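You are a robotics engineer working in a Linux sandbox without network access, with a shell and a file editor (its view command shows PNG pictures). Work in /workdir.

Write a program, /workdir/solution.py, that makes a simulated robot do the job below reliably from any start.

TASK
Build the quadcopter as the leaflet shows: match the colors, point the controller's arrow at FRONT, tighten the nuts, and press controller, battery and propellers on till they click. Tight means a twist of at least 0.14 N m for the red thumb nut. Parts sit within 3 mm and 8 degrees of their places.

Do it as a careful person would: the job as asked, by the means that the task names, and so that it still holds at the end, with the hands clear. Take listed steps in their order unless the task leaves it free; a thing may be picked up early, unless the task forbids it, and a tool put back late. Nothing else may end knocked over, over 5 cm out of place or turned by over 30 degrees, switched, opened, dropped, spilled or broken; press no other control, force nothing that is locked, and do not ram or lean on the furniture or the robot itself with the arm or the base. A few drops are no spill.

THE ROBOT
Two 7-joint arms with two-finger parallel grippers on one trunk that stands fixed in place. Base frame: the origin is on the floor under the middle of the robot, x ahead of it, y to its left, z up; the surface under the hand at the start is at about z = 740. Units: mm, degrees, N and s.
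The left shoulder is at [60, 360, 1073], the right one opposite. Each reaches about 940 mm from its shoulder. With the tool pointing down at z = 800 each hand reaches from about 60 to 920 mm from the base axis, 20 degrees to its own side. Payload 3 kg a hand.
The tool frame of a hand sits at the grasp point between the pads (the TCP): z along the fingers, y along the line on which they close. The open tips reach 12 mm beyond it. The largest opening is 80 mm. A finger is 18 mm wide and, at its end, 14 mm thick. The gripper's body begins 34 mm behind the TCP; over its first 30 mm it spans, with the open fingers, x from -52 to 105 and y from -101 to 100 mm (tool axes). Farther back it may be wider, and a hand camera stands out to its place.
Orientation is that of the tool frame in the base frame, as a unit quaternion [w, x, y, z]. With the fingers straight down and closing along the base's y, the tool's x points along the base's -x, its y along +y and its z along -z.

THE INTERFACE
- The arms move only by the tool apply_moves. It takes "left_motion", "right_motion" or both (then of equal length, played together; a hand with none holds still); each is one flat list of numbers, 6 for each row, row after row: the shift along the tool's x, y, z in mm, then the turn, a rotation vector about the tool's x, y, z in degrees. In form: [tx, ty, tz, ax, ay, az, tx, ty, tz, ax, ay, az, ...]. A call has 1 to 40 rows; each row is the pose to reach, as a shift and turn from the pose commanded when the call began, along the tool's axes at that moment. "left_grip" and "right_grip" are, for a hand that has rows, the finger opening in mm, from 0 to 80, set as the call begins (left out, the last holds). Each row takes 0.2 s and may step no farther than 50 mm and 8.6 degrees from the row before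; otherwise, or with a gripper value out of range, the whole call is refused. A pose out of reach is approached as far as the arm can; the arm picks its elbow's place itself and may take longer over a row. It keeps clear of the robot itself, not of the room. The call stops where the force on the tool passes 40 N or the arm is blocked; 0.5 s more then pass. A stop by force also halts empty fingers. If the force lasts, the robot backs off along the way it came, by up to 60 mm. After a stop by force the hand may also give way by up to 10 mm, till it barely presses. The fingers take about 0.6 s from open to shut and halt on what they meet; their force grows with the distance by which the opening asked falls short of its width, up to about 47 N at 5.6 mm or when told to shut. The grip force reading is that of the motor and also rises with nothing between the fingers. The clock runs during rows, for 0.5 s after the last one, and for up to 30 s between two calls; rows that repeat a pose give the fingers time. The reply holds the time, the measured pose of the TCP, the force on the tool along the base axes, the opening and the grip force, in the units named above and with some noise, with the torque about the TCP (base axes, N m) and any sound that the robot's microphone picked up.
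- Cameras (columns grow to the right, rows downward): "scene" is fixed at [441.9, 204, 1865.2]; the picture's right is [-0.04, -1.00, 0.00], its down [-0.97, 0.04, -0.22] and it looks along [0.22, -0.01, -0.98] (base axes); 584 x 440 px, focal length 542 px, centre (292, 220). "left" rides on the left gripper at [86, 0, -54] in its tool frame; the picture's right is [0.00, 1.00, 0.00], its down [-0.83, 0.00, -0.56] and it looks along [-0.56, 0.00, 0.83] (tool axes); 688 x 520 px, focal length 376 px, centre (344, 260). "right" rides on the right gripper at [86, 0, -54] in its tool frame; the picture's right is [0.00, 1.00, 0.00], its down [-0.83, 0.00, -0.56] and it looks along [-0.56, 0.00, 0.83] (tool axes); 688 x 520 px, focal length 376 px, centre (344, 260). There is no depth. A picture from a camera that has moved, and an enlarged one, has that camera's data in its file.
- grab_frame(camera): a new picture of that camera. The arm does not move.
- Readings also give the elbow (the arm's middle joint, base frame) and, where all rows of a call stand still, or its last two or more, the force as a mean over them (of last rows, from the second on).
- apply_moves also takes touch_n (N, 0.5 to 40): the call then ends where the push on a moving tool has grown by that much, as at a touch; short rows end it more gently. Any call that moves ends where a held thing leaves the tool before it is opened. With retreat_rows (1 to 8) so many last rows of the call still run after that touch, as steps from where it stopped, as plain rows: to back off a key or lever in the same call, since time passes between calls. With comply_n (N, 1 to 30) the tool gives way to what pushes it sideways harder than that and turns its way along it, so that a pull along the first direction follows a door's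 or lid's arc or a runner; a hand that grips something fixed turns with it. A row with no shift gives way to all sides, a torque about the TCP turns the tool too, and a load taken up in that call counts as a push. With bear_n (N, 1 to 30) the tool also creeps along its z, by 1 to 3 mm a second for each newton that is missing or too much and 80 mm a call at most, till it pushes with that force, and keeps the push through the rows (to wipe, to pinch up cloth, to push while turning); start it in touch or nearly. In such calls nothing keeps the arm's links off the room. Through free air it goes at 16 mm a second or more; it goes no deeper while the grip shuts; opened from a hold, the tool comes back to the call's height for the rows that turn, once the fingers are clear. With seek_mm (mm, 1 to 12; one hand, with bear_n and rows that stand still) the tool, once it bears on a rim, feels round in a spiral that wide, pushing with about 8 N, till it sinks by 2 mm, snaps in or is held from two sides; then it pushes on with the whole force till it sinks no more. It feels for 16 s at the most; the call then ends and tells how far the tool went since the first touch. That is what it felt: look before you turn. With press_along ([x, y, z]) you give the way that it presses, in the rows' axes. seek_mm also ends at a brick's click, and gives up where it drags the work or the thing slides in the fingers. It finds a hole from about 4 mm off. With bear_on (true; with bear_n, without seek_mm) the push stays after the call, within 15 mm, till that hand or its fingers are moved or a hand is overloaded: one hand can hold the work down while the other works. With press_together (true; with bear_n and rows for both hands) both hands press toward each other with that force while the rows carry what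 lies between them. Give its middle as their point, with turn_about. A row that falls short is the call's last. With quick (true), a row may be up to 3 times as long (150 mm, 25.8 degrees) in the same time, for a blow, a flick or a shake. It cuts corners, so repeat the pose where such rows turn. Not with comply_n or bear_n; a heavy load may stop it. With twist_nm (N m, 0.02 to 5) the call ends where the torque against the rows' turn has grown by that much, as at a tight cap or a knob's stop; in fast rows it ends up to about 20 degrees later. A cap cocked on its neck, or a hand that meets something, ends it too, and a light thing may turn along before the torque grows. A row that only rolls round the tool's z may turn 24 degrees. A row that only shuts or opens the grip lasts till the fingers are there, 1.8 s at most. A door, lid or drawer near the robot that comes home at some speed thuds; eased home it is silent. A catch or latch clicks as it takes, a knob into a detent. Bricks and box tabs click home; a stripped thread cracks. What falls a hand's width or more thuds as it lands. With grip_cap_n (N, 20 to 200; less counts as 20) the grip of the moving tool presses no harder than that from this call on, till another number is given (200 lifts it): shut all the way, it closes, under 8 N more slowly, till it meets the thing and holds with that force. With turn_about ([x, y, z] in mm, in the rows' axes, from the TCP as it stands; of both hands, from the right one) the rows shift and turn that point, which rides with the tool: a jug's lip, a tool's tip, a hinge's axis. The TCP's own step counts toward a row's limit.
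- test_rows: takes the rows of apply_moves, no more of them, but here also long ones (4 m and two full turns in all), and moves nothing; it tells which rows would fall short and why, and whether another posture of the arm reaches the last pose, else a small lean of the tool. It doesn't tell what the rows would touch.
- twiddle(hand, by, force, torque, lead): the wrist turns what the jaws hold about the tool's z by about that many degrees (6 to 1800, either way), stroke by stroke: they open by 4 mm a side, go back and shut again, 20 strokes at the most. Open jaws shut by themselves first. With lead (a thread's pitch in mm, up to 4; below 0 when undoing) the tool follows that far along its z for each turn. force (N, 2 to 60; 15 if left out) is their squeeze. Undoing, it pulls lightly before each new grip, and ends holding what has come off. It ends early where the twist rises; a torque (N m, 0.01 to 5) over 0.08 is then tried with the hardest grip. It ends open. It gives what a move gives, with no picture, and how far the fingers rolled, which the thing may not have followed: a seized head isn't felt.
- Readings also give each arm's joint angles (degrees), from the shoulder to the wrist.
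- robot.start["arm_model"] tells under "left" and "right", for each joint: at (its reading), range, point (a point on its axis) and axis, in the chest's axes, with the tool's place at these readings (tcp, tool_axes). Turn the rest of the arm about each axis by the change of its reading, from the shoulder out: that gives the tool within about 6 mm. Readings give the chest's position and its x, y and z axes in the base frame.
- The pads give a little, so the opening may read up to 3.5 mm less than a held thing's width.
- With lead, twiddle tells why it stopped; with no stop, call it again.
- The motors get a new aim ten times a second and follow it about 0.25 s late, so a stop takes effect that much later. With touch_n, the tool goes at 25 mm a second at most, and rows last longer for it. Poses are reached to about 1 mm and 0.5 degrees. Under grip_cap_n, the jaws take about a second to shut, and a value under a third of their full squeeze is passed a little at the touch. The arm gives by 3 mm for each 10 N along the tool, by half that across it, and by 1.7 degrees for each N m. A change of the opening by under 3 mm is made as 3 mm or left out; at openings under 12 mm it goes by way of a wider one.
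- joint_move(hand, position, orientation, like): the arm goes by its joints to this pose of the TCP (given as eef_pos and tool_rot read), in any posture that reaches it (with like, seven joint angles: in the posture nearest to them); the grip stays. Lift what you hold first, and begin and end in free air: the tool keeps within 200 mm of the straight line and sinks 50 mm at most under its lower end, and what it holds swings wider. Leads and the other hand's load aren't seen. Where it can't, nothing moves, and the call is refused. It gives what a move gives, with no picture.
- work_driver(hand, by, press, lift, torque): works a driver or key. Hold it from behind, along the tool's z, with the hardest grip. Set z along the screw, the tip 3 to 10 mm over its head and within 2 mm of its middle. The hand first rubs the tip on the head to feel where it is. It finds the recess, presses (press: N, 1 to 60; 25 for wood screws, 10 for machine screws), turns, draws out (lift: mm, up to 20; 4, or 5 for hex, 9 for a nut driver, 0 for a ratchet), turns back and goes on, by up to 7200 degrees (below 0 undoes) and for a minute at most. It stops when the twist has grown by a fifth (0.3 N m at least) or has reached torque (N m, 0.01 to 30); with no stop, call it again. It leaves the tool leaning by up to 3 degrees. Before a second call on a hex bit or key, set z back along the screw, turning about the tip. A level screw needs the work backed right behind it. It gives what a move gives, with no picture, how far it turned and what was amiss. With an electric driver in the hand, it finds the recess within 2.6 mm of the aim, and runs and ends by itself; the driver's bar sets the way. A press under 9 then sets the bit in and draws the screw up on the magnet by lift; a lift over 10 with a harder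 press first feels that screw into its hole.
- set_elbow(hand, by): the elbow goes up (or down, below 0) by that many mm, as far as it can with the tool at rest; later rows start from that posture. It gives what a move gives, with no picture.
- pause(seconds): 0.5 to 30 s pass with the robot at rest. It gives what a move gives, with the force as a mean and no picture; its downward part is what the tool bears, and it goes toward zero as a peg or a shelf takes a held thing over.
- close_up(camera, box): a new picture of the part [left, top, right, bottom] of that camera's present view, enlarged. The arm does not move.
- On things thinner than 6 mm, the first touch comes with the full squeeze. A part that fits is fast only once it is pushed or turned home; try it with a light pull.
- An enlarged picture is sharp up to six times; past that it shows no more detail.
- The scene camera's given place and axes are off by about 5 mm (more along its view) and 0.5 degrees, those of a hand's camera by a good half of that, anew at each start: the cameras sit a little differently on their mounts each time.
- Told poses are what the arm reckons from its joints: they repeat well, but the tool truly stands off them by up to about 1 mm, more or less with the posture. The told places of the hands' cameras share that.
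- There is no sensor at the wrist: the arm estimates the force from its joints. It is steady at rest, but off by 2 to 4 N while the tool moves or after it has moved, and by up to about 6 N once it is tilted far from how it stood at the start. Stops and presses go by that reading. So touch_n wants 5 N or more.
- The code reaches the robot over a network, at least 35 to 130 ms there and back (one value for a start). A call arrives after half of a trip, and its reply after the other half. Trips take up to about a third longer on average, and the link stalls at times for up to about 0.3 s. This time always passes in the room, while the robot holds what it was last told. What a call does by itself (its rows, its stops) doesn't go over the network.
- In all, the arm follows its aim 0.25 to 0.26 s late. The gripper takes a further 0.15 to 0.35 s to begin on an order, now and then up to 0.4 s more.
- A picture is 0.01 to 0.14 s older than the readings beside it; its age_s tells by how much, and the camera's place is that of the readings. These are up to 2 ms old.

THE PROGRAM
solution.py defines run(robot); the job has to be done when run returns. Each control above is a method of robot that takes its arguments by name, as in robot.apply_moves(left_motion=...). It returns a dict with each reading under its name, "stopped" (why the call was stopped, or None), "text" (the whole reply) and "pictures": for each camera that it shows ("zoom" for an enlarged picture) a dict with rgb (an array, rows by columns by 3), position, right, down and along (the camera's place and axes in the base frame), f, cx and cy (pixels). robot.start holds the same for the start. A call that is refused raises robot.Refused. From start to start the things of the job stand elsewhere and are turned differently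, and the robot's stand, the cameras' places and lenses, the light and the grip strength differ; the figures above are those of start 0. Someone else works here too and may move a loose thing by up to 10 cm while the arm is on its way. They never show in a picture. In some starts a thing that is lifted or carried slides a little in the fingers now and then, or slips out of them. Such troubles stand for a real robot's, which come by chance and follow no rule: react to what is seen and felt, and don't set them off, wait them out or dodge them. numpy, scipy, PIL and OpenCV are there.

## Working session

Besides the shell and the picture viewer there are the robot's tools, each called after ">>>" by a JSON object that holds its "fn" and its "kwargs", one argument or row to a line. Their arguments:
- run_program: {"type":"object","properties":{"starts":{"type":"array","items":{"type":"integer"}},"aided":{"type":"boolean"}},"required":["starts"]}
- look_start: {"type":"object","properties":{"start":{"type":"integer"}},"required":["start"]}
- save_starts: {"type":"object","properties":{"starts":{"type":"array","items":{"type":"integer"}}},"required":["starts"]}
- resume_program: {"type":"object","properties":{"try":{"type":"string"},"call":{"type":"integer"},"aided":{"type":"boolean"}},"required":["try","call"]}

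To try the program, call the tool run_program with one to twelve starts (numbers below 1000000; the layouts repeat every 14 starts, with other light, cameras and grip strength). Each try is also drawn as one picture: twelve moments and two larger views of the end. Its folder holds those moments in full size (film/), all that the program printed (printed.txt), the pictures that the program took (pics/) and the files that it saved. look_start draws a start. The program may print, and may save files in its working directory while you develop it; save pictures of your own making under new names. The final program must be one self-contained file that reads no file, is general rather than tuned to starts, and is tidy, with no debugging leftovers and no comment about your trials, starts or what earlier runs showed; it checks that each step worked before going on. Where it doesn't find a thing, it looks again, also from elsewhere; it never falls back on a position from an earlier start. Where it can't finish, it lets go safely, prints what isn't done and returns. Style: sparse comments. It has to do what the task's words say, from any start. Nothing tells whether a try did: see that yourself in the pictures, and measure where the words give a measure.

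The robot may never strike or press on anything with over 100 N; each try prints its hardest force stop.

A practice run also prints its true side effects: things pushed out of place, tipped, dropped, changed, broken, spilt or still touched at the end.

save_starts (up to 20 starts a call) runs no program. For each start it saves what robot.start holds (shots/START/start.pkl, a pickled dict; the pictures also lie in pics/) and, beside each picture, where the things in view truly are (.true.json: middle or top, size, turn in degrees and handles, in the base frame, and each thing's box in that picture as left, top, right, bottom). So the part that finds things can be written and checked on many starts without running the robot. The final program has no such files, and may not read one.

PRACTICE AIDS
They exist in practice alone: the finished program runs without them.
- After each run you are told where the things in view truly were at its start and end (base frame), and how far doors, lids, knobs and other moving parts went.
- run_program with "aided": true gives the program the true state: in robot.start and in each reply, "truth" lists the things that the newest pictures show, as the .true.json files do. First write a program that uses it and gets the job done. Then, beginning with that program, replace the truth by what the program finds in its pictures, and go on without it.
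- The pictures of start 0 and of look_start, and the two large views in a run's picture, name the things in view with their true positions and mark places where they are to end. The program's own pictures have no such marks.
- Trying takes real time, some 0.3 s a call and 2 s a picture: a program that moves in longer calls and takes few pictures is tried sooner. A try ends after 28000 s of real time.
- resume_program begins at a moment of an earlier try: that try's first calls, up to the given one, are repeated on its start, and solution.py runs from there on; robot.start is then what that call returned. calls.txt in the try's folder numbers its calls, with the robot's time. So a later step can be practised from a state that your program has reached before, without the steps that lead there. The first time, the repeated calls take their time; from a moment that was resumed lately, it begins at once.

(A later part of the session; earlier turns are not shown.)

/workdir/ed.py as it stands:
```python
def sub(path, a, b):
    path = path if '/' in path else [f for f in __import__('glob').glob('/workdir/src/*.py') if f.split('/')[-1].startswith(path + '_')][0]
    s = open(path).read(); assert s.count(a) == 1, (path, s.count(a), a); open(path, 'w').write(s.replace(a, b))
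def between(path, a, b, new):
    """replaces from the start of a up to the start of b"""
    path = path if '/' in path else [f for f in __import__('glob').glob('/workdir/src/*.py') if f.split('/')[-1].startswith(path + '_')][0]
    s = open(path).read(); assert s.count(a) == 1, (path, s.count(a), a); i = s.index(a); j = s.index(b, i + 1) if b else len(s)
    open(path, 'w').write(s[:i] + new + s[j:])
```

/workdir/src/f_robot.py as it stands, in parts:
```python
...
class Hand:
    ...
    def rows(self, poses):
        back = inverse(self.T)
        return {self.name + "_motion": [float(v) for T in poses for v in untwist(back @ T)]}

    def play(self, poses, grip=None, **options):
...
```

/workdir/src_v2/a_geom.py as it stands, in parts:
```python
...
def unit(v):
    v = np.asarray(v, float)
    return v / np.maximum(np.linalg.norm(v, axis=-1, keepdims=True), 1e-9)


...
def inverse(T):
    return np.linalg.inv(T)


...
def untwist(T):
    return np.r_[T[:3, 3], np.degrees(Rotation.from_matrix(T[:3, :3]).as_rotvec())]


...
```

```bash
cd /workdir && cat src/d_vision.py
```

```text
def ramp(v, zero, one):
    return np.clip((v - zero) / (one - zero), 0, 1)


def likeness(rgb, colour):
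    """How well pixels, balanced so that the table is a grey of 150, match a colour; 0 to 1."""
    r, g, b = np.moveaxis(np.log(np.maximum(rgb, 0) + 10), -1, 0)
    light = rgb.max(-1)
    if colour == ORANGE:
        return ramp(r - g, 0.42, 0.6) * ramp(g - b, 0.25, 0.45) * ramp(r - b, 0.85, 1.15) * ramp(r - g, 1.55, 1.3)
    if colour == BLUE:
        return ramp(b - g, 0.18, 0.35) * ramp(b - r, 0.4, 0.65)
    if colour == RED:
        glare = ramp(r - g, 0.3, 0.45) * ramp(np.abs(g - b), 0.17, 0.1) * ramp(light, 170, 210)
        return np.maximum(ramp(r - g, 0.95, 1.25) * ramp(g - b, 0.5, 0.3), glare)
    if colour == YELLOW:
        return ramp(g - b, 0.65, 0.9) * ramp(r - g, 0.55, 0.42) * ramp(r - g, -0.15, 0)
    if colour == GREEN:
        return ramp(g - r, 0.3, 0.55) * ramp(g - b, 0.18, 0.35)
    if colour == WOOD:
        return ramp(r - g, 0.1, 0.16) * ramp(r - g, 0.56, 0.46) * ramp(g - b, 0.16, 0.26) * ramp(g - b, 0.9, 0.7)
    chroma = np.maximum(np.maximum(r, g), b) - np.minimum(np.minimum(r, g), b)
    if colour == TABLE:
        return ramp(chroma, 0.11, 0.07) * ramp(light, 70, 90) * ramp(light, 190, 175)
    pale = ramp(chroma, 0.6, 0.35)
    return pale * {WHITE: ramp(light, 140, 165), BLACK: ramp(light, 125, 85)}.get(colour, 1)


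class Body:
    def __init__(self, shape, T, kind=None):
        self.shape, self.T, self.kind = shape, T, kind
        self.quality, self.examined = 0.0, False

    @property
    def middle(self):
        return apply(self.T, self.shape.middle)

    @property
    def cloud(self):
        return apply(self.T, self.shape.cloud)


class View:
    """A picture with its camera's pose T (axes right, down, along) and what blocks its sight."""

    def __init__(self, picture, T, tint, blockers=()):
        rgb = picture["rgb"].astype(np.float32)
        rgb = (rgb + 0.0075 * np.maximum(rgb - 170, 0) ** 2) * np.float32(tint)  # undoes the squeezed highlights
        few = rgb[::4, ::4].reshape(-1, 3)
        grey = few[(np.ptp(np.log(few + 10), axis=1) < 0.06) & (few[:, 1] > 0.75 * few.mean()), 1]
        self.rgb = rgb * np.float32(150 / (np.median(grey) if len(grey) > 0.1 * len(few) else 1.2 * few.mean()))
        self.T, self.f, self.blockers = T, picture["f"], list(blockers)
        self.centre = np.array([picture["cx"], picture["cy"]]) - 0.5
        self.size = np.array(self.rgb.shape[1::-1])
        self.maps = {}

    @property
    def eye(self):
        return self.T[:3, 3]

    def project(self, P):
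        c = (np.asarray(P, float) - self.eye) @ self.T[:3, :3]
        return c[..., :2] / np.maximum(c[..., 2:], 1) * self.f + self.centre

    def rays(self, uv):
        xy = (np.asarray(uv, float) - self.centre) / self.f
        return unit(np.concatenate([xy, np.ones_like(xy[..., :1])], -1)) @ self.T[:3, :3].T

    def ground(self, uv, z):
        d = self.rays(uv)
        return self.eye + d * (z - self.eye[2]) / np.minimum(d[..., 2:], -1e-3)

    def inside(self, uv, margin=0):
        return ((uv >= margin) & (uv <= self.size - 1 - margin)).all(-1)

    def square(self, mm):
        """A kernel about that wide on the table."""
        far = (self.eye[2] - 750) / max(-self.T[2, 2], 0.3)
        return np.ones((2 * int(mm / 2 * self.f / far + 0.5) + 1,) * 2, np.uint8)

    def map(self, colour):
        """Likeness of each pixel to a colour. Metal mirrors its surroundings: any colourless oddity counts for it."""
        if colour not in self.maps and colour == METAL:
            grey = np.clip(self.rgb[..., 1], 0, 255).astype(np.uint8)
            contrast = cv2.absdiff(grey, cv2.medianBlur(grey, min(len(self.square(34)), 199)))
            odd = np.maximum(1 - self.map(TABLE), ramp(contrast.astype(np.float32), 22, 38))
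            self.maps[METAL] = cv2.morphologyEx(odd * self.map(GREY) * (1 - self.map(WOOD)), cv2.MORPH_CLOSE, self.square(3))
        elif colour not in self.maps:
            self.maps[colour] = likeness(cv2.GaussianBlur(self.rgb, (0, 0), 0.7), colour)
        return self.maps[colour]

    def blocked(self):
        return self.cover(self.blockers, 2)

    def cover(self, solids, grow=0):
        """The pixels that (shape, pose) pairs cover."""
        mask = np.zeros(self.rgb.shape[:2], np.uint8)
        for shape, T in solids:
            for corners in shape.points:
                P = apply(T, corners)
                if ((P - self.eye) @ self.T[:3, 2]).min() > 10:
                    cv2.fillConvexPoly(mask, cv2.convexHull(np.rint(self.project(P)).astype(np.int32)), 1)
        return cv2.dilate(mask, np.ones((2 * grow + 1,) * 2, np.uint8)) > 0

    def pick(self, image, P):
        """The image's values where points show, and 0 outside it."""
        uv = self.project(P)
        i = np.clip(np.rint(uv), 0, self.size - 1).astype(int)
        return image[i[..., 1], i[..., 0]] * self.inside(uv)

    def sample(self, uv):
        rows = uv.reshape(len(uv), -1, 2).astype(np.float32)
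        found = cv2.remap(self.rgb, rows, None, cv2.INTER_LINEAR, borderMode=cv2.BORDER_REPLICATE)
        return found.reshape(uv.shape[:-1] + (3,))


class Contour:
    """The visible edge points of a body in a view, each with the evidence for an edge along its normal."""

    def __init__(self, body, view, scene, reach):
        self.body, self.view = body, view
        P, tangent = body.shape.edges(apply(inverse(body.T), view.eye))
        P, tangent = apply(body.T, P), tangent @ body.T[:3, :3].T
        uv = view.project(P)
        along = view.project(P + 0.1 * tangent) - uv
        span = np.linalg.norm(P - view.eye, axis=1)
        self.scale = view.f / np.median(span)
        i = np.flatnonzero(view.inside(uv, 4) & (np.linalg.norm(along, axis=1) > 0.025 * self.scale))
        solids = [(b.shape, b.T) for b in scene] + view.blockers
        i = i[cast(view.eye, unit(P[i] - view.eye), solids)[0] > span[i] - 0.6]
        along = unit(along[i])
        normal = np.c_[along[:, 1], -along[:, 0]]
        gap = max(2.0, 0.45 * self.scale)
        sides = cast(view.eye, view.rays(np.r_[uv[i] - gap * normal, uv[i] + gap * normal]), solids)[1].reshape(2, -1)
        keep = (sides != ROBOT).all(0)
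        self.index, self.normal, along, sides = i[keep], normal[keep], along[keep], sides[:, keep]
        self.P, self.uv = P[self.index], uv[self.index]
        self.count = len(self.P)
        if not self.count:
            return
        half = int(np.clip(reach * self.scale, 3, 70))
        self.offsets = np.arange(-half, half + 1.0)
        steps = np.arange(-half - 4, half + 5)[None, :, None, None]
        spread = np.array([-1, 0, 1])[None, None, :, None] * max(1.0, 0.4 * self.scale)
        profile = view.sample(self.uv[:, None, None] + steps * self.normal[:, None, None]
                              + spread * along[:, None, None]).mean(2)
        self.slope = np.linalg.norm(ndimage.gaussian_filter1d(profile, 1.0, axis=1, order=1), axis=2)[:, 4:-4]
        self.score = self.slope / (self.slope + 5)
        same = sides[0] == sides[1]
        for colour in range(ORANGE, GREY):
            for side in (0, 1):
                k = np.flatnonzero(sides[side] == colour)
                if len(k):
                    like = likeness(profile[k], colour)
                    near, far = (like[:, 1:-7], like[:, 7:-1])[::1 - 2 * side]
                    vague = same[k] | (colour >= WHITE) & np.isin(sides[1 - side, k], (NONE, GREY, METAL, HOLE))
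                    self.score[k] *= 0.2 + 0.8 * near * np.where(vague[:, None], 1, 1 - far)
        self.weight = np.where(same, 0.25, 1.0)

    def jacobian(self, frame):
        """Pixels along each normal for each mm and degree of a twist in frame."""
        R = self.view.T[:3, :3]
        c = (self.P - self.view.eye) @ R
        pull = np.c_[self.normal, -(self.normal * c[:, :2]).sum(1) / c[:, 2]] * self.view.f / c[:, 2:] @ R.T
        axes = frame[:3, :3]
        return np.c_[pull @ axes, np.radians(np.cross(self.P - frame[:3, 3], pull)) @ axes]

    def match(self, expected, width):
        """Offset and strength of the best edge near the expected offsets."""
        g = self.slope
        peak = np.zeros_like(g, bool)
        peak[:, 1:-1] = (g[:, 1:-1] >= g[:, :-2]) & (g[:, 1:-1] > g[:, 2:])
        near = np.exp(-0.5 * ((self.offsets - expected[:, None]) / width) ** 2)
        k = np.clip((self.score * peak * near).argmax(1), 1, g.shape[1] - 2)
        i = np.arange(self.count)
        a, b, c = g[i, k - 1], g[i, k], g[i, k + 1]
        fine = np.clip(0.5 * (a - c) / np.minimum(a - 2 * b + c, -1e-6), -0.5, 0.5)
        return self.offsets[k] + fine, self.score[i, k] * peak[i, k]


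class Freedom:
    """One unknown twist with its prior spread, shared by (body or view, frame) pairs."""

    def __init__(self, sigma, members):
        self.sigma, self.members, self.total = np.maximum(sigma, 1e-3), members, np.zeros(6)

    def move(self, d):
        self.total += d
        for thing, frame in self.members:
            thing.T = frame @ twist(d) @ inverse(frame) @ thing.T

    def jacobian(self, contour):
        J = np.zeros((contour.count, 6))
        for thing, frame in self.members:
            if thing is contour.body or thing is contour.view:
                J += contour.jacobian(frame) * (1 if thing is contour.body else -1)
        return J


def search(contours, jacobians, sigma, start, rng):
    """The twist under which the most edge evidence lines up, by shrinking random search."""
    tables = [ndimage.maximum_filter1d(c.score, 2 * int(0.3 * c.scale + 0.5) + 1, axis=1) * c.weight[:, None]
              for c in contours]
    best = np.zeros((1, len(sigma)))
    for spread in (1.0, 0.5, 0.25, 0.12, 0.06):
        D = np.r_[best, best[rng.integers(len(best), size=700)] + rng.normal(size=(700, len(sigma))) * sigma * spread]
        total = np.zeros(len(D))
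        for c, J, table in zip(contours, jacobians, tables):
            i = np.arange(0, c.count, 1 + c.count // 400)
            k = np.clip(np.rint(D @ J[i].T - c.offsets[0]), 0, table.shape[1] - 1).astype(int)
            blurred = ndimage.gaussian_filter1d(table[i], max(0.3, spread * c.scale), axis=1)
            blurred[:, [0, -1]] = 0
            total += blurred[np.arange(len(i)), k].sum(1) * c.count / len(i)
        total *= 1 - 0.004 * (((D + start) / sigma) ** 2).sum(1)
        best = D[np.argsort(-total)[:12]]
    return best[0]


def fit(bodies, views, freedoms, others=(), reach=4.0):
    """Moves the freedoms till the bodies' edges lie on the pictures' edges; gives the contours with their agreement."""
    rng = np.random.default_rng(0)
    sigma = np.concatenate([f.sigma for f in freedoms])
    scene = list(bodies) + list(others)
    for span in [r for r in (reach, reach / 2.5) if r > 2] + [1.5, 1.0]:
        contours = [c for c in (Contour(b, v, scene, span) for b in bodies for v in views) if c.count]
        if not contours:
            break
        jacobians = [np.hstack([f.jacobian(c) for f in freedoms]) for c in contours]
        start = np.concatenate([f.total for f in freedoms])
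        d = np.zeros(len(sigma))
        if span > 2:
            d = search(contours, jacobians, sigma * span / reach, start * span / reach, rng)
        for _ in range(5):
            H, rhs = np.diag(sigma ** -2.0), -(start + d) / sigma ** 2
            for c, J in zip(contours, jacobians):
                noise = max(0.6, 0.15 * c.scale)
                offset, strength = c.match(J @ d, noise * (3 + span))
                c.error = offset - J @ d
                c.trust = c.weight * strength / (1 + (c.error / (noise * (0.5 + span / 2))) ** 2) ** 2
                c.agree = ramp(strength, 0.12, 0.35) * (np.abs(c.error) < 2.2 * noise)
                w = c.trust / (2 * noise) ** 2
                H += J.T @ (J * w[:, None])
                rhs += J.T @ (c.error * w)
            d += np.linalg.solve(H, rhs)
        for freedom, part in zip(freedoms, d.reshape(-1, 6)):
            freedom.move(part)
    return contours


def agreement(contours, body=None, view=None):
    """The share of the edge points that the pictures confirm."""
    chosen = [c for c in contours if body in (None, c.body) and view in (None, c.view)]
    return sum(c.agree @ c.weight for c in chosen) / (sum(c.weight.sum() for c in chosen) + 3)
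```

```bash
cd /workdir && cat src/e_detect.py; cat off.py
```

```text
def find_mount(views, width):
    """The camera's pose in the tool frame, from views of its own fingers."""
    for view in views:
        view.T, view.blockers = NOMINAL_MOUNT, []
    fingers = Body(finger_lines(width), np.eye(4))
    freedom = Freedom([3, 3, 6, 0.25, 0.25, 0.25], [(view, NOMINAL_MOUNT) for view in views])
    for reach in (12, 3):
        contours = fit([fingers], views, [freedom], reach=reach)
    return views[0].T, agreement(contours)


def find_tint(views):
    """Gains that turn the commonest pale colour, the table's, into grey."""
    rgb = np.concatenate([cv2.blur(view.rgb, (3, 3))[::3, ::3].reshape(-1, 3) for view in views])
    rgb = rgb[rgb.min(1) > 60]
    chroma = np.log(rgb[:, 1:2] / rgb)
    middle = np.zeros(3)
    for radius in (0.3, 0.2, 0.1, 0.06, 0.04):
        middle = np.median(chroma[np.abs(chroma - middle).max(1) < radius], axis=0)
    return np.exp(middle)


def loosen(body, shift, lean, yaw=None, rise=None):
    """The freedom of a body about its middle, in base axes."""
    return Freedom([shift, shift, shift if rise is None else rise, lean, lean, lean if yaw is None else yaw],
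                   [(body, pose(body.middle))])


def nearest(views, P, count=3):
    """Views from different places that show a point largest."""
    shown = [v for v in views if v.pick(~v.blocked, P)]
    shown.sort(key=lambda v: np.linalg.norm(P - v.eye) ** 2 / v.f * (3 - 2 * v.inside(v.project(P), 40)))
    return [v for i, v in enumerate(shown) if all(np.linalg.norm(v.eye - w.eye) > 10 for w in shown[:i])][:count]


class Finder:
    """Finds parts as patches of their colours in several views, leaving out what is known already."""

    def __init__(self, views, table, known):
        self.views, self.table, self.known = views, table, []
        self.taken = {view: view.blocked.copy() for view in views}
        self.rng = np.random.default_rng(0)
        for body in known:
            self.accept(body)

    def accept(self, body):
        self.known.append(body)
        for view in self.views:
            self.taken[view] |= view.cover([(body.shape, body.T)], 2)

    def seeds(self, kind):
        """Views with the pixels of patches that may be such a part, the nearest first."""
        area = np.sum(kind.shape.skin[2] == kind.colour) * 10
        least, most = {DECK: (1000, 20000), SPACER: (40, 800)}.get(kind, (0.04 * area, 1.5 * area))
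        seeds = []
        for view in self.views:
            mask = (view.map(kind.colour) > 0.5) & ~self.taken[view]
            if kind.colour == METAL:
                mask = cv2.morphologyEx(mask.astype(np.uint8), cv2.MORPH_OPEN, view.square(4.5))
            labels, _ = ndimage.label(mask)
            for i, box in enumerate(ndimage.find_objects(labels)):
                uv = np.argwhere(labels[box] == i + 1)[:, ::-1] + [box[1].start, box[0].start]
                P = view.ground(uv.mean(0), self.table.z + 15)
                far = np.linalg.norm(P - view.eye) / view.f
                compact = np.ptp(uv, axis=0).max() * far < 2 * np.ptp(kind.shape.corners, axis=0).max()
                if least < len(uv) * far ** 2 < most and compact and self.table.depth(P) > (0 if kind is SPACER else -40):
                    seeds.append((far * (2 - view.inside(uv, 3).all()), view, uv, P))
        return [seed[1:] for seed in sorted(seeds, key=lambda seed: seed[0])]

    def gain(self, view, colour):
        like = view.map(colour) if colour == METAL else cv2.dilate(view.map(colour), view.square(1.5))
        return cv2.GaussianBlur(np.where(self.taken[view], -0.05, like - 0.4).astype(np.float32), (0, 0), 1)

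    def scorer(self, skin, views):
        """A function that tells how much of the right colours poses cover."""
        P, normal, colour = (a[:220] for a in skin)
        colour = np.where(np.isin(colour, (BLACK, GREY, HOLE)), METAL, colour)
        colours, layer = np.unique(colour, return_inverse=True)
        gains = [np.array([self.gain(view, c) for c in colours]) for view in views]

        def score(R, t):
            points, normals, total = P @ R.transpose(0, 2, 1) + t[:, None], normal @ R.transpose(0, 2, 1), 0
            for view, gain in zip(views, gains):
                uv = view.project(points)
                i = np.clip(np.rint(uv), 0, view.size - 1).astype(int)
                facing = np.maximum((normals * unit(view.eye - t)[:, None]).sum(-1), 0)
                total += (gain[layer, i[..., 1], i[..., 0]] * facing * view.inside(uv)).mean(1) / len(views)
            low = points[..., 2].min(1) - self.table.z
            return total - 0.003 * np.maximum(-2 - low, 0) - 0.0003 * np.maximum(low - 12, 0)
        return score

    def guesses(self, kind, view, uv, views):
        """The best poses of different attitudes for a patch."""
        rng, score, n = self.rng, self.scorer(kind.shape.skin, views), 1500
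        rest = rng.integers(len(kind.rests), size=n)
        R = Rotation.from_rotvec(rng.uniform(0, 2 * np.pi, (n, 1)) * Z).as_matrix() @ np.array(kind.rests)[rest]
        P, _, colour = kind.shape.skin
        P = P[(colour == kind.colour) | (kind.colour == METAL)]
        anchor = np.where(rng.random((n, 1)) < 0.5, P[rng.integers(len(P), size=n)], P.mean(0))
        pixel = np.where(np.all(anchor == P.mean(0), 1)[:, None], uv.mean(0), uv[rng.integers(len(uv), size=n)])
        anchor = np.einsum("nij,nj->ni", R, anchor)
        z = self.table.z + rng.choice([0, 8, 24], n, p=[0.45, 0.45, 0.1]) - (R[:, 2] @ kind.shape.corners.T).min(1)
        t = view.ground(pixel, (z + anchor[:, 2])[:, None]) - anchor
        first, found = score(R, t), []
        stride = min(5, np.ptp(kind.shape.corners, axis=0).max() / 6)
        for _ in range(8):
            k = first.argmax()
            group = np.flatnonzero(alike(kind, R, R[k]) & ((rest == 0) == (rest[k] == 0)) & (first > -1))
            if not len(group):
                break
            top = group[np.argsort(-first[group])[:8]]
            first[group] = -1
            Rk, tk, lean = R[top], t[top], np.radians(kind.wobble) * (rest[k] > 0)
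            for spread in (1, 0.8, 0.6, 0.4, 0.3, 0.2):
                i = rng.integers(len(Rk), size=100)
                spin = Rotation.from_rotvec(rng.normal(size=(100, 3)) * spread * [lean, lean, 0.15]).as_matrix()
                arm = Rk[i] @ P.mean(0)
                shift = rng.normal(size=(100, 3)) * spread * stride + arm - np.einsum("nij,nj->ni", spin, arm)
                Rk, tk = np.r_[Rk, spin @ Rk[i]], np.r_[tk, tk[i] + shift]
                value = score(Rk, tk)
                top = np.argsort(-value)[:8]
                Rk, tk = Rk[top], tk[top]
            found.append((value.max(), pose(tk[0], Rk[0])))
        best = max(value for value, _ in found)
        return [T for value, T in found if value > max(0.015, 0.6 * best)]

    def near(self, body):
        return [b for b in self.known if np.linalg.norm(b.middle - body.middle) < 130]

    def find(self, kind, count):
        found, doubtful, tried = [], [], []
        for view, uv, P in self.seeds(kind) if count else []:
            if self.taken[view][uv[:, 1], uv[:, 0]].mean() > 0.5 or sum(n for Q, n in tried if np.linalg.norm(P - Q) < 25) > 1:
                continue
            views = nearest(self.views, P)
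            bodies = [Body(kind.shape, T, kind) for T in (self.guesses(kind, view, uv, views) if views else [])]
            if bodies:
                best = max(bodies, key=lambda b: refine(b, views, self.near(b), self.table))
                best = best_turn(best, views, self.near(best), self.table)
                note('   ', kind.name, best.middle.round(), [(round(tilt(b.T)), round(float(b.quality), 2)) for b in bodies + [best]])
                if best.quality > SURE[kind is SPACER]:
                    found.append(best)
                    self.accept(best)
                else:
                    doubtful.append(best)
                    tried.append((P, 1 + (best.quality < 0.15)))
            if len(found) == count:
                break
        for body in sorted(doubtful, key=lambda b: -b.quality):
            apart = not any(b.shape.encloses(apply(inverse(b.T), body.cloud[::4]), 1).mean() > 0.15 for b in self.near(body))
            if len(found) < count and body.quality > LIKELY[kind is SPACER] and apart:
                found.append(body)
                self.accept(body)
        return found

    def follow(self, bodies):
        """The shift and turn on the table that brings a group of bodies onto their colours."""
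        centre = pose(bodies[0].T[:3, 3])
        skins = [(apply(inverse(centre) @ b.T, b.shape.skin[0]), b.shape.skin[1] @ b.T[:3, :3].T, b.shape.skin[2]) for b in bodies]
        P, normal, colour = map(np.concatenate, zip(*skins))
        chance = np.where(colour < WHITE, 1, 0.2) * (normal[:, 2] > -0.5)
        i = self.rng.choice(len(P), 220, p=chance / chance.sum())
        score, best = self.scorer((P[i], normal[i], colour[i]), self.views), np.zeros((1, 3))
        for spread, n in [(1, 5000), (0.3, 1000), (0.1, 500), (0.04, 300), (0.02, 300)]:
            D = np.r_[best, best[self.rng.integers(len(best), size=n)] + spread * self.rng.uniform(-1, 1, (n, 3)) * [120, 120, 45]]
            R = Rotation.from_rotvec(np.radians(D[:, 2:]) * Z).as_matrix()
            best = D[np.argsort(-score(R, centre[:3, 3] + D * [1, 1, 0]))[:10]]
        return centre @ flat(*best[0, :2], 0, best[0, 2]) @ inverse(centre)


def alike(kind, R, R0):
    """Whether orientations are much the same for this kind of part."""
    up, ahead = R[:, :, 2] @ R0[:, 2], R[:, :, 0] @ R0[:, 0]
    up, ahead = np.abs(up) if kind is SPACER else up, np.abs(ahead) if kind.period == 180 else ahead
    return (up > 0.85) & ((ahead > 0.85) | (kind.period < 90))


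def best_turn(body, views, others, table):
    """Square parts look much alike after quarter turns, and a nut in any attitude: the turn that fits best."""
    choices = [(body.shape, a) for a in {CONTROLLER: (90, 180, 270), DECK: (90,), PLATE: (180,)}.get(body.kind, ())]
    if body.kind is PLATE:
        mirrored = plate_shape(*body.shape.patches[::-1])
        choices += [(mirrored, 90), (mirrored, 270)]
    twins = [Body(shape, body.T @ flat(yaw=a), body.kind) for shape, a in choices]
    if body.kind is NUT and body.quality < SURE[0]:
        twins = [Body(body.shape, pose(body.middle, turn(Z, a) @ R) @ pose(-body.shape.middle), NUT)
                 for R in NUT.rests[1:3] for a in range(0, 360, 30)]
    for twin in twins:
        refine(twin, views, others, table, 4)
    return max([body] + twins, key=lambda b: b.quality + 0.2 * colour_match(b, views, others, [WHITE]))


SURE, LIKELY = (0.62, 0.72), (0.42, 0.55)


def refine(body, views, others, table, reach=6.0):
    """Fits a loose part as it rests on the table or a board, and rates the fit."""
    upright, resting = tilt(body.T) < 0.5, False
    places = [view.T for view in views]
    for share in (1, 0.35):
        shift, lean = share * reach / 2, share * reach * 1.3
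        if share < 1:
            gap = table.gap(body)
            sight = unit(np.mean([view.eye for view in views], axis=0) - body.middle)
            resting = abs(gap) < 5 + 5 * upright
            body.T = shifted(body.T, -gap * resting * sight / max(sight[2], 0.5))
        freedoms = [loosen(body, shift, 0.05 if upright else lean * body.kind.wobble / 6, lean, 0.4 if resting else shift)]
        freedoms += [Freedom([0.5, 0.5, 0, 0, 0, 0], [(view, view.T)]) for view in views[1:] if share < 1]
        contours = fit([body], views, freedoms, others, max(reach * share, 2.1))
    match = colour_match(body, views, others, [METAL] if body.kind is SPACER else range(ORANGE, BLACK))
    for view, T in zip(views, places):
        view.T = T
    body.quality = agreement(contours) * np.sqrt(match) + 0.05 * upright - 0.05 * (not resting)
    return body.quality


def colour_match(body, views, others, colours):
    """The share of a body's visible coloured surface that shows its colour."""
    P, normal, colour = (a[np.isin(body.shape.skin[2], colours)][:400] for a in body.shape.skin)
    P, normal = apply(body.T, P), normal @ body.T[:3, :3].T
    scene, match, total = [(b.shape, b.T) for b in [body] + others], 1e-6, 1e-6
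    for view in views:
        rays, span = unit(P - view.eye), np.linalg.norm(P - view.eye, axis=1)
        seen = view.inside(view.project(P)) & (cast(view.eye, rays, scene + view.blockers)[0] > span - 0.5)
        weight = seen * np.maximum(-(rays * normal).sum(1), 0)
        for c in set(colour[seen]):
            match += view.pick(view.map(c), P) @ (weight * (colour == c))
            total += weight[colour == c].sum()
    return match / total


class Table:
    """The table's outline, the boards on it and the heights of whatever else stands there."""

    CELL, ORIGIN, CELLS = 3.0, np.array([400.0, -840.0]), (260, 600)

    def __init__(self, views, z):
        self.z = z
        self.xy = (self.ORIGIN + self.CELL * grid(*map(np.arange, self.CELLS))).reshape(*self.CELLS, 2)
        bare, wood = self.votes(views, TABLE, 0) > 0.4, self.votes(views, WOOD, 8) > 0.5
        labels, _ = ndimage.label(ndimage.binary_opening(bare, np.ones((5, 5))))
        sizes = np.bincount(labels.ravel())
        hull = cv2.convexHull(np.argwhere((labels > 0) & (sizes[labels] > 4000))[:, ::-1].astype(np.int32))
        top = cv2.fillConvexPoly(np.zeros(self.CELLS, np.uint8), hull, 1) > 0
        self.inset = (ndimage.distance_transform_edt(top) - ndimage.distance_transform_edt(~top)) * self.CELL
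        self.boards = []
        labels, _ = ndimage.label(ndimage.binary_closing(ndimage.binary_opening(wood & top, np.ones((3, 3))), np.ones((9, 9))))
        for i in np.flatnonzero(np.bincount(labels.ravel())[1:] > 3000) + 1:
            centre, _, yaw = cv2.minAreaRect(self.xy[labels == i].astype(np.float32))
            self.boards.append(self.board(views, flat(*centre, z, wrap(yaw, 90))))
        self.heights = np.full(self.CELLS, z)

    def votes(self, views, colour, height):
        P = np.dstack([self.xy, np.full(self.CELLS, self.z + height)])
        seen = sum(v.pick(~v.blocked, P) * 1.0 for v in views)
        return sum(v.pick(v.map(colour) * ~v.blocked, P) for v in views) / np.maximum(seen, 1)

    @staticmethod
    def board(views, T):
        board = Body(board_shape(True), T)
        views = nearest(views, T[:3, 3])
        for reach in (8, 3):
            contours = fit([board], views, [loosen(board, reach / 2, 0.1, reach / 4, 0.5)], reach=reach)
        rail = np.concatenate([c.agree[c.P[:, 2] > T[2, 3] + 28] for c in contours])
        board.shape = board_shape(rail.mean() > 0.65)
        return board

    def calibrate(self, views):
        """Finds the table's height and the cameras' small turns on their mounts from the boards' edges."""
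        hands = {view.hand: Freedom([0.3] * 6, [(v, v.tool) for v in views if v.hand is view.hand]) for view in views}
        level = Freedom([0, 0, 3, 0, 0, 0], [(board, np.eye(4)) for board in self.boards])
        for reach in (5, 2) * bool(self.boards):
            fit(self.boards, views, [level, *hands.values()] + [loosen(b, 2, 0.02, 0.5, 0.1) for b in self.boards], reach=reach)
            self.z = np.mean([board.T[2, 3] for board in self.boards])
        for hand, freedom in hands.items():
            hand.mount = twist(freedom.total) @ hand.mount

    def chart(self, views, parts):
        """Whatever is neither table, board nor part counts as a steep hill, as far as no view looks past it."""
        known = [(body.shape, body.T) for body in parts + self.boards]
        P = np.dstack([self.xy, np.full(self.CELLS, self.z)])
        plain = [(np.ptp(np.log(cv2.GaussianBlur(v.rgb, (0, 0), 2) + 10), axis=2) < 0.055) & ~v.blocked for v in views]
        untold = [~(view.cover(known, 6) | view.blocked) for view in views]
        seen = sum(view.pick(mask, P) * 1.0 for view, mask in zip(views, untold))
        bare = sum(view.pick(mask & grey, P) * 1.0 for view, mask, grey in zip(views, untold, plain))
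        hidden = ~np.any([view.inside(view.project(P)) for view in views], axis=0) & (self.xy[..., 0] > 900)
        odd = ndimage.binary_opening((self.inset > 6) & (bare < 0.4 * seen) | hidden, np.ones((4, 4)))
        odd = ndimage.binary_closing(np.pad(odd, 9, "edge"), np.ones((9, 9)))[9:-9, 9:-9]
        hill = np.minimum(3 * self.CELL * ndimage.distance_transform_edt(odd), 260)
        for height in range(250, 0, -10):
            clear = sum(view.pick(grey, P[odd] + height * Z) * 1 for view, grey in zip(views, plain)) > 1
            hill[odd] = np.where(clear, np.minimum(hill[odd], height), hill[odd])
        self.heights = self.z + ndimage.grey_closing(hill, 5)

    def floor(self, P, grow=0.0):
        """The height of the table or the board under points."""
        height = np.full(P.shape[:-1], self.z)
        for board in self.boards:
            height[np.abs(apply(inverse(board.T), P)[..., :2]).max(-1) < 129.4 + grow] = self.z + 8
        return height

    def gap(self, body):
        """How far a body floats over the table and the boards."""
        P = body.cloud
        return min((P[:, 2] - self.floor(P, -2)).min(), (P[:, 2] - self.floor(P, 2)).min(), key=abs)

    def cell(self, P):
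        i = np.clip(np.rint((P[..., :2] - self.ORIGIN) / self.CELL), 0, np.subtract(self.CELLS, 1)).astype(int)
        return i[..., 0], i[..., 1]

    def depth(self, P):
        """How far points lie inside the table's outline."""
        return self.inset[self.cell(P)]
"""offline access to checkpoints: g, job = off.load('runs/020_start17', call or None)"""
import os
os.environ['OMP_NUM_THREADS'] = os.environ['OPENBLAS_NUM_THREADS'] = '1'
import pickle, glob, re, dev, numpy as np
np.set_printoptions(suppress=True, linewidth=200, precision=2)
g = dev.load()
g.setdefault('note', lambda *a: None); g.setdefault('show', lambda *a: None)
def cks(run): return sorted(int(re.search(r'ck(\d+)', f).group(1)) for f in glob.glob(run + '/ck*.pkl'))
def load(run, call=None):
    c = cks(run); call = c[-1] if call is None else (c[0] if call == 0 else max(k for k in c if k <= call))
    class U(pickle.Unpickler):
        def persistent_load(self, p):
            return {'robot': lambda: None, 'kind': lambda: g['KINDS'][p[1]], 'shape': lambda: g['KINDS'][p[1]].shape, 'reply': lambda: {}, 'class': lambda: g[p[1]]}[p[0]]()
    return U(open(f'{run}/ck{call}.pkl', 'rb')).load()
def why(job, part):
    H = g['HANDLING'][part.kind]; G, width, _, final = H.grips; relief = job.relief(part)
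    poses = np.array(H.alike(part.T))
    down, level = -poses[:, 2, :3] @ G[:, :3, 2].T, np.abs(poses[:, 2, :3] @ G[:, :3, 1].T)
    p, k = np.nonzero((down > 0.2) & (level < 0.4)); T = poses[p] @ G[k]
    reach = np.max([h.margin(T) for h in job.hands], 0)
    for w in sorted(set(width)):
        i = np.flatnonzero(width[k] == w)
        if len(i):
            jaw = relief.gaps(T[i], g['jaw_points'](w), 2)[0]; palm = relief.gaps(T[i], g['PALM_POINTS'], 5)[0]; r = reach[i] > 0
            print(f'   w{w} n{len(i)} reach {r.sum()} (best {reach[i].max():.0f}) jaw {(jaw > .9).sum()} palm {(palm > 3).sum()} r&j {(r & (jaw > .9)).sum()} r&p {(r & (palm > 3)).sum()} all {(r & (jaw > .9) & (palm > 3)).sum()}; best jaw in reach {jaw[r].max(initial=-99):.1f}')
def picture(job, path, *without):
    import cv2
    m = job.relief(*without).maps[2] - job.table.z
    im = cv2.applyColorMap(np.clip(np.sqrt(np.maximum(m, 0)) * 16, 0, 255).astype(np.uint8), cv2.COLORMAP_TURBO)
    im[np.kron(job.table.inset, np.ones((2, 2))) < 0] //= 2
    cv2.imwrite(path, im[::-1, ::-1][40:-20])
import json
from PIL import Image
def pics(run):
    """call number -> picture file, from calls.txt"""
    calls = [int(l.split()[0]) for l in open(run + '/calls.txt') if 'grab_frame' in l or 'close_up' in l]
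    files = sorted(glob.glob(run + '/pics/*.png'), key=lambda f: int(os.path.basename(f).split('_')[0]))
    files = [f for f in files if not os.path.basename(f).startswith('000_')]
    return dict(zip(calls[::-1], files[::-1]))
def tools(run, upto):
    """both hands' poses and widths after a call, from trace.txt"""
    out = {}
    for l in open(run + '/trace.txt'):
        if int(l.split()[0]) > upto: break
        m = re.search(r"-> \[(.*?)\] yaw (\S+) lean \[(.*?)\] w (\S+)", l)
        if m:
            R = g['twist'](np.r_[0, 0, 0, [float(v) for v in m[3].split()], 0])[:3, :3] @ g['turn'](g['Z'], float(m[2])) @ g['DOWN']
            out['left' if 'left' in l[:l.index('->')] else 'right'] = g['pose']([float(v) for v in m[1].split(',')], R), float(m[4])
    return out
def view(run, job, call):
    f = pics(run)[call]; j = json.load(open(f[:-3] + 'json'))
    name = re.search(r"'camera': '(\w+)'", [l for l in open(run + '/trace.txt') if l.startswith(f'{call} ')][0])[1]
    for h in job.hands: h.T, h.width = tools(run, call).get(h.name, (h.T, h.width))
    return job.hands[name == 'right'].view(dict(rgb=np.array(Image.open(f).convert('RGB')), f=j['f'], cx=j['cx'], cy=j['cy']))
def draw(views, bodies, path, crop=None, scale=1, others=()):
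    import cv2
    ims = []
    for v in views:
        im = cv2.resize(np.clip(v.rgb * 0.95, 0, 255).astype(np.uint8)[..., ::-1], None, fx=scale, fy=scale, interpolation=cv2.INTER_CUBIC)
        for b in bodies:
            c = g['Contour'](b, v, list(bodies) + list(others), 1)
            for u in c.uv if c.count else []: cv2.circle(im, tuple(np.rint((u + 0.5) * scale - 0.5).astype(int).tolist()), int(scale > 1.5), (0, 255, 255), -1)
        if crop:
            x, y = (np.clip(v.project(bodies[0].middle), crop, v.size - crop) * scale).astype(int); r = int(crop * scale)
            im = im[y - r:y + r, x - r:x + r]
        ims.append(im)
    H = min(i.shape[0] for i in ims)
    cv2.imwrite(path, np.hstack([i[:H] for i in ims]))
```

```bash
cd /workdir && cat x/e3.py x/e4.py; tail -25 runs/025_start50/dev.txt | cut -c1-220
```

```text
def run(robot):
    job = load_state('/workdir/runs/013_start5/ck264.pkl', Counting(robot))
    L, R = job.hands; nut = R.load
    seat = min(job.steps[4], key=lambda s: distance(s.T, nut.T))
    R.feel(shifted(R.T, -9 * Z), -Z, 9, 5); note('feel', (nut.T - seat.T)[:3, 3])
    job.release(R, 21.5); job.loose.remove(nut); job.built.append(nut); nut.T = shifted(seat.T, 6 * Z)
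    arms = [s.part for s in job.steps[0]]
    plan = plan_brace(nut, arms, job.hands, [job.relief(a) for a in arms])[0]
    grasp = plan.start @ plan.grip
    note('brace', plan.hand.name, plan.cost, grasp[:3, 3], grasp[:3, 2], grasp[:3, 0])
    H, W = plan.hand, plan.hand.other
    job.park(W)
    up = across(Z, grasp[:3, 1])
    job.travel(H, shifted(grasp, HOVER * up), 80)
    note(job.register([H.look()]))
    grasp = plan.part.T @ plan.grip
    H.move(shifted(grasp, 45 * up), grip=38); note(H.feel(grasp, -up, 2.5)); H.grip(0); note(H.width, H.force)
    tools = np.array([pose(seat.T[:3, 3] + 29 * Z, turn(Z, a) @ DOWN) for a in range(0, 360, 6)])
    ok = W.margin(tools) > 2
    k = np.flatnonzero(ok & ~np.roll(ok, -1))[0]; note(ok.sum(), k * 6)
    job.travel(W, shifted(tools[k], 50 * Z), 80)
    v = [W.look()]; note(job.register(v))
    rest = [b for b in job.frame if b is not nut]
    fit([nut], v, [loosen(nut, 0.3, 1, 0, 3)], rest, 5); note('nut', (nut.T - seat.T)[:3, 3]); show('nut', v, [nut], rest)
    g = pose(nut.T[:3, 3] + 23 * Z, tools[k][:3, :3])
    W.move(shifted(g, 35 * Z), grip=31); note(W.feel(g, -Z, 2.5))
    note('CHECK', job)
    n = W.name
    def tell(s): note(s, (W.T - g)[:3, 3].round(1), round(heading(W.T[:, 0])), W.force, W.reply[n + '_wrist_torque'][2], W.width, W.reply[n + '_grasp_force'], H.force, [x[:70] for x in said(W.reply)])
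    for i in range(10):
        y0 = W.reply[n + '_joint angles'][6]
        rows = [[0] * 6] + [[0, 0, a / 360, 0, 0, a] for a in range(24, 289, 24)]
        W.call('apply_moves', **{n + '_motion': [float(v) for r in rows for v in r], n + '_grip': 0.0}, grip_cap_n=20, twist_nm=0.1); tell('turn')
        d = abs(W.reply[n + '_joint angles'][6] - y0); note('   turned', d)
        if d < 250 and i > 3: break
        rows = [[0] * 6] + [[0, 0, 0, 0, 0, -a] for a in np.linspace(0, d, 13)[1:]]
        W.call('apply_moves', **{n + '_motion': [float(v) for r in rows for v in r], n + '_grip': 31.0}); tell('back')
    note('CHECK', job)
def run(robot):
    job = load_state('/workdir/runs/016_start5/ck284.pkl', Counting(robot))
    H, W = job.hands
    n = W.name
    W.play([W.T], 0, grip_cap_n=200)
    r = robot.grab_frame(camera=n)
    g = W.T
    def nut(r):
        a = [t['yaw'] for t in r.get('truth', []) if 'nut' in t['name'] and t['centre'][2] > 790]
        b = [t['yaw'] for t in r.get('truth', []) if 'belly' in t['name']]
        return a + b
    def by(d, k=1):
        W.call('apply_moves', **{n + '_motion': [0, 0, 0, 0, 0, float(d)] * k})
        print(d, round(untwist(inverse(g) @ W.T)[5], 1), W.reply[n + '_wrist_torque'][2], W.width, *nut(W.reply), *[x[:50] for x in said(W.reply) if 'truth' not in x], file=LOG, flush=True)
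    for d in [-10] * 5 + [4] * 35 + [-8] * 12 + [4] * 30:
        by(d, 1)
[1143 1480s 1812 c158]    test left (row 3: joint 2, 7 at its end ; short by 20.0 mm and 10.0 degrees; another posture of the arm reaches the last pose)
[1144 1480s 1813 c158]    test left (row 3: joint 2, 7 at its end ; short by 20.0 mm and 10.0 degrees; another posture of the arm reaches the last pose)
[1145 1480s 1813 c158]    test left (row 4: joint 2, 7 at its end ; short by 19.0 mm and 10.0 degrees; another posture of the arm reaches the last pose)
[1148 1490s 1819 c158]    said ['left hand out of reach, approached as far as the arm can: row 1']
[1150 1490s 1820 c159]   reg [0.74] [] [ 0.8 -1.3  1.2  0.2 -0.1  0.2]
[1153 1496s 1827 c159]   grip 26.6 27.6 [-0.4  0.4 -0.6 -0.4 -0.1 -0.2]
[1154 1496s 1829 c159]    test right(row 30: joint 7 at its end ; short by 3.0 mm and 50.0 degrees; another posture of the arm reaches the last pose)
[1155 1496s 1830 c159]    test right(row 30: joint 7 at its end ; short by 2.0 mm and 52.0 degrees; another posture of the arm reaches the last pose)
[1156 1496s 1832 c159]    test right(row 30: joint 7 at its end ; short by 2.0 mm and 52.0 degrees; another posture of the arm reaches the last pose)
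[1157 1496s 1833 c159]    test right(row 21: joint 7 at its end ; short by 15.0 mm and 3.0 degrees; another posture of the arm reaches the last pose)
[1158 1496s 1833 c159]    test right(row 21: joint 7 at its end ; short by 19.0 mm and 5.0 degrees; another posture of the arm reaches the last pose)
[1159 1496s 1834 c159]    test right(row 21: joint 7 at its end ; short by 19.0 mm and 5.0 degrees; another posture of the arm reaches the last pose)
[1161 1502s 1856 c159]    unwind [19.0, 5.0, 3.4, 119.7, -0.4, 55.4, -164.8] [ 578.1 -147.1 1023. ]
[1164 1505s 1870 c159]    test right(row 5: joint 7 at its end ; short by 0.0 mm and 92.0 degrees; another posture of the arm reaches the last pose)
[1164 1505s 1870 c159] TROUBLE the right hand does not reach its goal
[1176 1519s 1897 c159]    said ['left hand out of reach, approached as far as the arm can: row 1']
[1180 1527s 1903 c159]    said ['left hand out of reach, approached as far as the arm can: row 1']
[1181 1527s 1903 c159]    test right(row 30: joint 2, 7 at its end ; short by 7.0 mm and 141.0 degrees; another posture of the arm reaches the last pose)
[1182 1527s 1904 c159]    test right(row 30: joint 2, 7 at its end ; short by 8.0 mm and 141.0 degrees; another posture of the arm reaches the last pose)
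[1183 1527s 1905 c159]    test right(row 30: joint 2, 7 at its end ; short by 8.0 mm and 141.0 degrees; another posture of the arm reaches the last pose)
[1184 1527s 1905 c159]    test right(row 10: joint 7 at its end ; short by 26.0 mm and 6.0 degrees; another posture of the arm reaches the last pose)
[1185 1527s 1906 c159]    test right(row 9: joint 7 at its end ; short by 17.0 mm and 5.0 degrees; another posture of the arm reaches the last pose)
[1186 1527s 1906 c159]    test right(row 9: joint 7 at its end ; short by 17.0 mm and 5.0 degrees; another posture of the arm reaches the last pose)
[1188 1534s 1910 c159]    unwind [-5.9, 4.8, -5.7, 120.0, 0.5, 55.0, -11.8] [ 608.5 -471.2 1022.6]
[1190 1536s 1911 c159] END mem 617
```

```bash
cd /workdir && python3 - <<'E'
from ed import *
sub('f', '''        back = inverse(self.T)
        return {self.name + "_motion": [float(v) for T in poses for v in untwist(back @ T)]}
''', '''        rows = np.array([np.zeros(6)] + [untwist(inverse(self.T) @ T) for T in poses])
        for before, row in zip(rows, rows[1:]):
            if np.linalg.norm(row[3:] - before[3:]) > 180:
                row[3:] -= 360 * unit(row[3:])
        return {self.name + "_motion": rows[1:].ravel().tolist()}
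''')
E
for s in 29 42; do echo == $s; grep -v "test \|  reg \|said\|  hold \|  pick\|  grip" runs/025_start$s/dev.txt | cut -c1-170 | tail -n +3 | awk 'NR>0' | tail -42; done
```

```text
== 29
[477 717s 754 c110] plan spacer left 1.0 True [611. 298. 757.] 0 12.9 tilts 0 0
[487 733s 764 c110]   holds 0.89 [ 0.   0.  -0.2 -0.1  0.3  0. ]
[499 746s 781 c112]   in [ 0.24  0.2  -0.2   0.2   0.02 -0.  ] [-0.3  1.7  7. ]
[503 749s 786 c112]   check 0.73 [ 0.1 -0.3 -0.2] 0.1
[504 751s 788 c113] plan spacer left 1.1 True [607. 355. 757.] 0 12.9 tilts 0 0
[514 764s 797 c113]   holds 0.91 [ 0.4  0.  -0.3 -0.   0.2  0. ]
[526 779s 815 c114]   in [-0.1   0.6   0.19  0.05  0.28 -0.  ] [-1.6  1.6  6. ]
[530 782s 819 c115]   check 0.79 [ 0.2 -0.5 -0. ] 0.1
[531 784s 820 c115] TROUBLE no spacer was found
[569 851s 885 c136] examine spacer [759. 420. 755.] []
[577 860s 894 c137]    unwind [11.7, 4.9, -0.8, 119.8, -0.1, 55.3, 47.7] [ 609.8 -254.6 1023.3]
[584 869s 900 c138] examine spacer [ 789. -210.  755.] []
[590 880s 911 c140] examine spacer [689. -29. 755.] [(array([912.,  44., 746.]), 0.62, 89)]
[590 880s 912 c141] survey [('spacer', 0.62, 89)] []
[591 883s 914 c142] TROUBLE no way was found to take the spacer
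[605 899s 927 c142]    unwind [13.5, 4.9, 3.6, 119.8, -0.1, 55.3, -148.7] [ 595.   195.3 1023.4]
[635 948s 984 c159] examine spacer [660. 251. 755.] []
[644 970s 1001 c162] examine spacer [648.  47. 755.] []
[651 983s 1014 c165] examine spacer [754. 421. 755.] []
[651 983s 1015 c166] survey [] ['spacer']
[652 987s 1018 c166] TROUBLE no spacer was found
[663 998s 1028 c166]    unwind [12.3, 5.0, 3.3, 119.7, -0.2, 55.3, -149.7] [ 599.6  210.1 1023.2]
[692 1029s 1055 c167]    unwind [6.8, 4.8, 2.0, 120.0, 0.1, 55.1, -140.1] [ 613.  -273.9 1023.3]
[701 1036s 1080 c184] survey [('spacer', 0.59, 92)] []
[710 1060s 1099 c185]    unwind [21.1, 4.9, 3.4, 119.8, -0.4, 55.2, 44.2] [ 570.  -128.3 1023.3]
[716 1068s 1111 c187] examine spacer [566. -70. 747.] []
[717 1071s 1113 c187] TROUBLE no spacer was found
[755 1110s 1172 c208] survey [('spacer', 0.57, 92)] []
[769 1155s 1211 c210] examine spacer [577.  35. 746.] []
[770 1157s 1213 c210] TROUBLE no spacer was found
[782 1169s 1225 c210]    unwind [24.7, 4.9, -7.8, 119.9, 0.9, 55.2, -149.4] [ 595.   195.5 1023. ]
[812 1222s 1301 c231] examine spacer [660. 251. 755.] [(array([622.,  30., 746.]), 0.71, 90)]
[812 1222s 1302 c232] survey [('spacer', 0.71, 90)] []
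[813 1226s 1305 c232] TROUBLE no way was found to take the spacer
[826 1245s 1323 c233]    unwind [24.4, 5.1, -9.2, 119.5, 1.2, 55.8, -150.7] [ 599.6  210.6 1023.2]
[854 1276s 1354 c233]    unwind [7.2, 5.0, 1.6, 119.5, 0.0, 55.6, -140.3] [ 613.7 -274.  1023.4]
[862 1282s 1378 c250] survey [('spacer', 0.58, 0)] []
[871 1305s 1396 c250]    unwind [18.7, 5.0, 1.3, 119.6, -0.2, 55.4, 41.1] [ 586.8 -168.9 1023. ]
[877 1313s 1405 c252] examine spacer [706. -70. 749.] []
[878 1315s 1406 c252] TROUBLE no spacer was found
[892 1329s 1418 c252]    unwind [-9.6, 4.9, -1.9, 119.8, 0.3, 55.4, -11.8] [ 608.6  471.3 1023.4]
[897 1336s 1423 c252] END mem 629
== 42
[745 985s 1149 c117]   in [ 0.1   0.01  6.11  0.13 -0.12  0.  ] [-0.1 -2.4  1.1]
[749 988s 1157 c118]   check 0.77 [ 0.4 -0.5  5.4] 0.1
[750 990s 1159 c119] plan nut right 0.6 True [ 601. -238.  758.] 0 21.5 tilts 0 0
[760 1003s 1174 c119]   holds 0.65 [ 1.4 -0.1 -0.9  0.   0.1 -0. ]
[772 1016s 1200 c120]   in [ 0.47  0.14  6.34  0.03  0.15 -0.  ] [ 2.7  0.9 -0.2]
[776 1019s 1207 c122]   check 0.83 [ 0.2 -0.2  5.9] 0.5
[777 1021s 1209 c122] plan nut right 0.7 True [ 599. -305.  758.] 0 21.5 tilts 0 0
[786 1035s 1224 c122]   holds 0.68 [ 1.2 -0.2 -0.9 -0.1 -0.1 -0. ]
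[797 1047s 1251 c124]   in [ 0.26 -0.4   5.96  0.01  0.04 -0.  ] [ 0.2 -1.3  1. ]
[801 1050s 1259 c125]   check 0.75 [ 0.5 -0.3  5.8] 0.1
[802 1052s 1261 c125] brace left -2.5 [False False  True False] [[ -0.43  -0.44  -0.79]
 [724.7  149.91 788.42]]
[821 1077s 1307 c126]    unwind [20.9, 4.9, 4.0, 119.8, -0.2, 55.2, -164.9] [ 568.4 -125.  1022.7]
[824 1080s 1320 c126] TROUBLE the right hand does not reach its goal
[839 1095s 1347 c126]    unwind [-4.5, 4.8, -7.1, 120.0, 1.1, 55.1, -12.0] [ 608.4 -470.6 1023.4]
[870 1128s 1383 c130] survey [] []
[871 1132s 1386 c130] brace left -2.4 [False False  True False] [[ -0.43  -0.43  -0.79]
 [725.47 148.89 789.15]]
[889 1158s 1429 c131]    unwind [26.1, 4.9, -1.2, 119.9, 0.0, 55.2, -164.9] [ 568.1 -124.8 1022.8]
[892 1161s 1441 c131] TROUBLE the right hand does not reach its goal
[907 1176s 1470 c131]    unwind [-5.6, 4.9, -5.9, 119.9, 0.6, 55.1, -11.9] [ 608.6 -470.9 1023.1]
[941 1212s 1507 c132]    unwind [1.8, 5.0, 7.3, 119.8, -0.5, 55.3, -139.3] [ 612.5 -271.9 1022.7]
[949 1218s 1518 c135] survey [] []
[950 1222s 1521 c135] brace left -2.4 [False False  True False] [[ -0.43  -0.43  -0.79]
 [725.16 148.65 789.22]]
[972 1251s 1569 c136]    unwind [22.9, 5.0, 2.0, 119.7, -0.2, 55.3, -165.0] [ 568.2 -124.9 1022.6]
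[975 1254s 1581 c136] TROUBLE the right hand does not reach its goal
[990 1268s 1614 c136]    unwind [-4.4, 5.0, -7.2, 119.7, 0.9, 55.3, -11.9] [ 608.9 -471.1 1022.5]
[1022 1302s 1652 c140] survey [] []
[1023 1307s 1655 c140] brace left -2.3 [False False  True False] [[ -0.43  -0.43  -0.79]
 [726.08 147.82 788.98]]
[1031 1312s 1662 c140]    unwind [-7.4, 4.9, -4.2, 119.8, 0.4, 55.3, -11.6] [ 608.5 -471.1 1022.9]
[1050 1333s 1699 c141]    unwind [16.6, 5.0, 8.5, 119.6, -1.0, 55.5, -164.1] [ 568.2 -124.6 1023.1]
[1053 1336s 1711 c141] TROUBLE the right hand does not reach its goal
[1068 1351s 1738 c141]    unwind [-6.4, 4.9, -5.1, 120.0, 0.5, 55.1, -11.8] [ 608.5 -471.2 1022.4]
[1099 1383s 1772 c145] survey [] []
[1100 1388s 1775 c145] brace left -2.2 [False False  True False] [[ -0.44  -0.42  -0.79]
 [726.22 147.05 789.45]]
[1119 1415s 1818 c146]    unwind [24.8, 4.9, 0.0, 119.7, -0.2, 55.4, -164.9] [ 568.3 -125.1 1022.9]
[1122 1418s 1830 c146] TROUBLE the right hand does not reach its goal
[1145 1446s 1866 c146]    unwind [-3.9, 5.0, -7.7, 119.8, 0.9, 55.3, -12.1] [ 609.  -471.2 1023. ]
[1147 1449s 1868 c146] END mem 628
```

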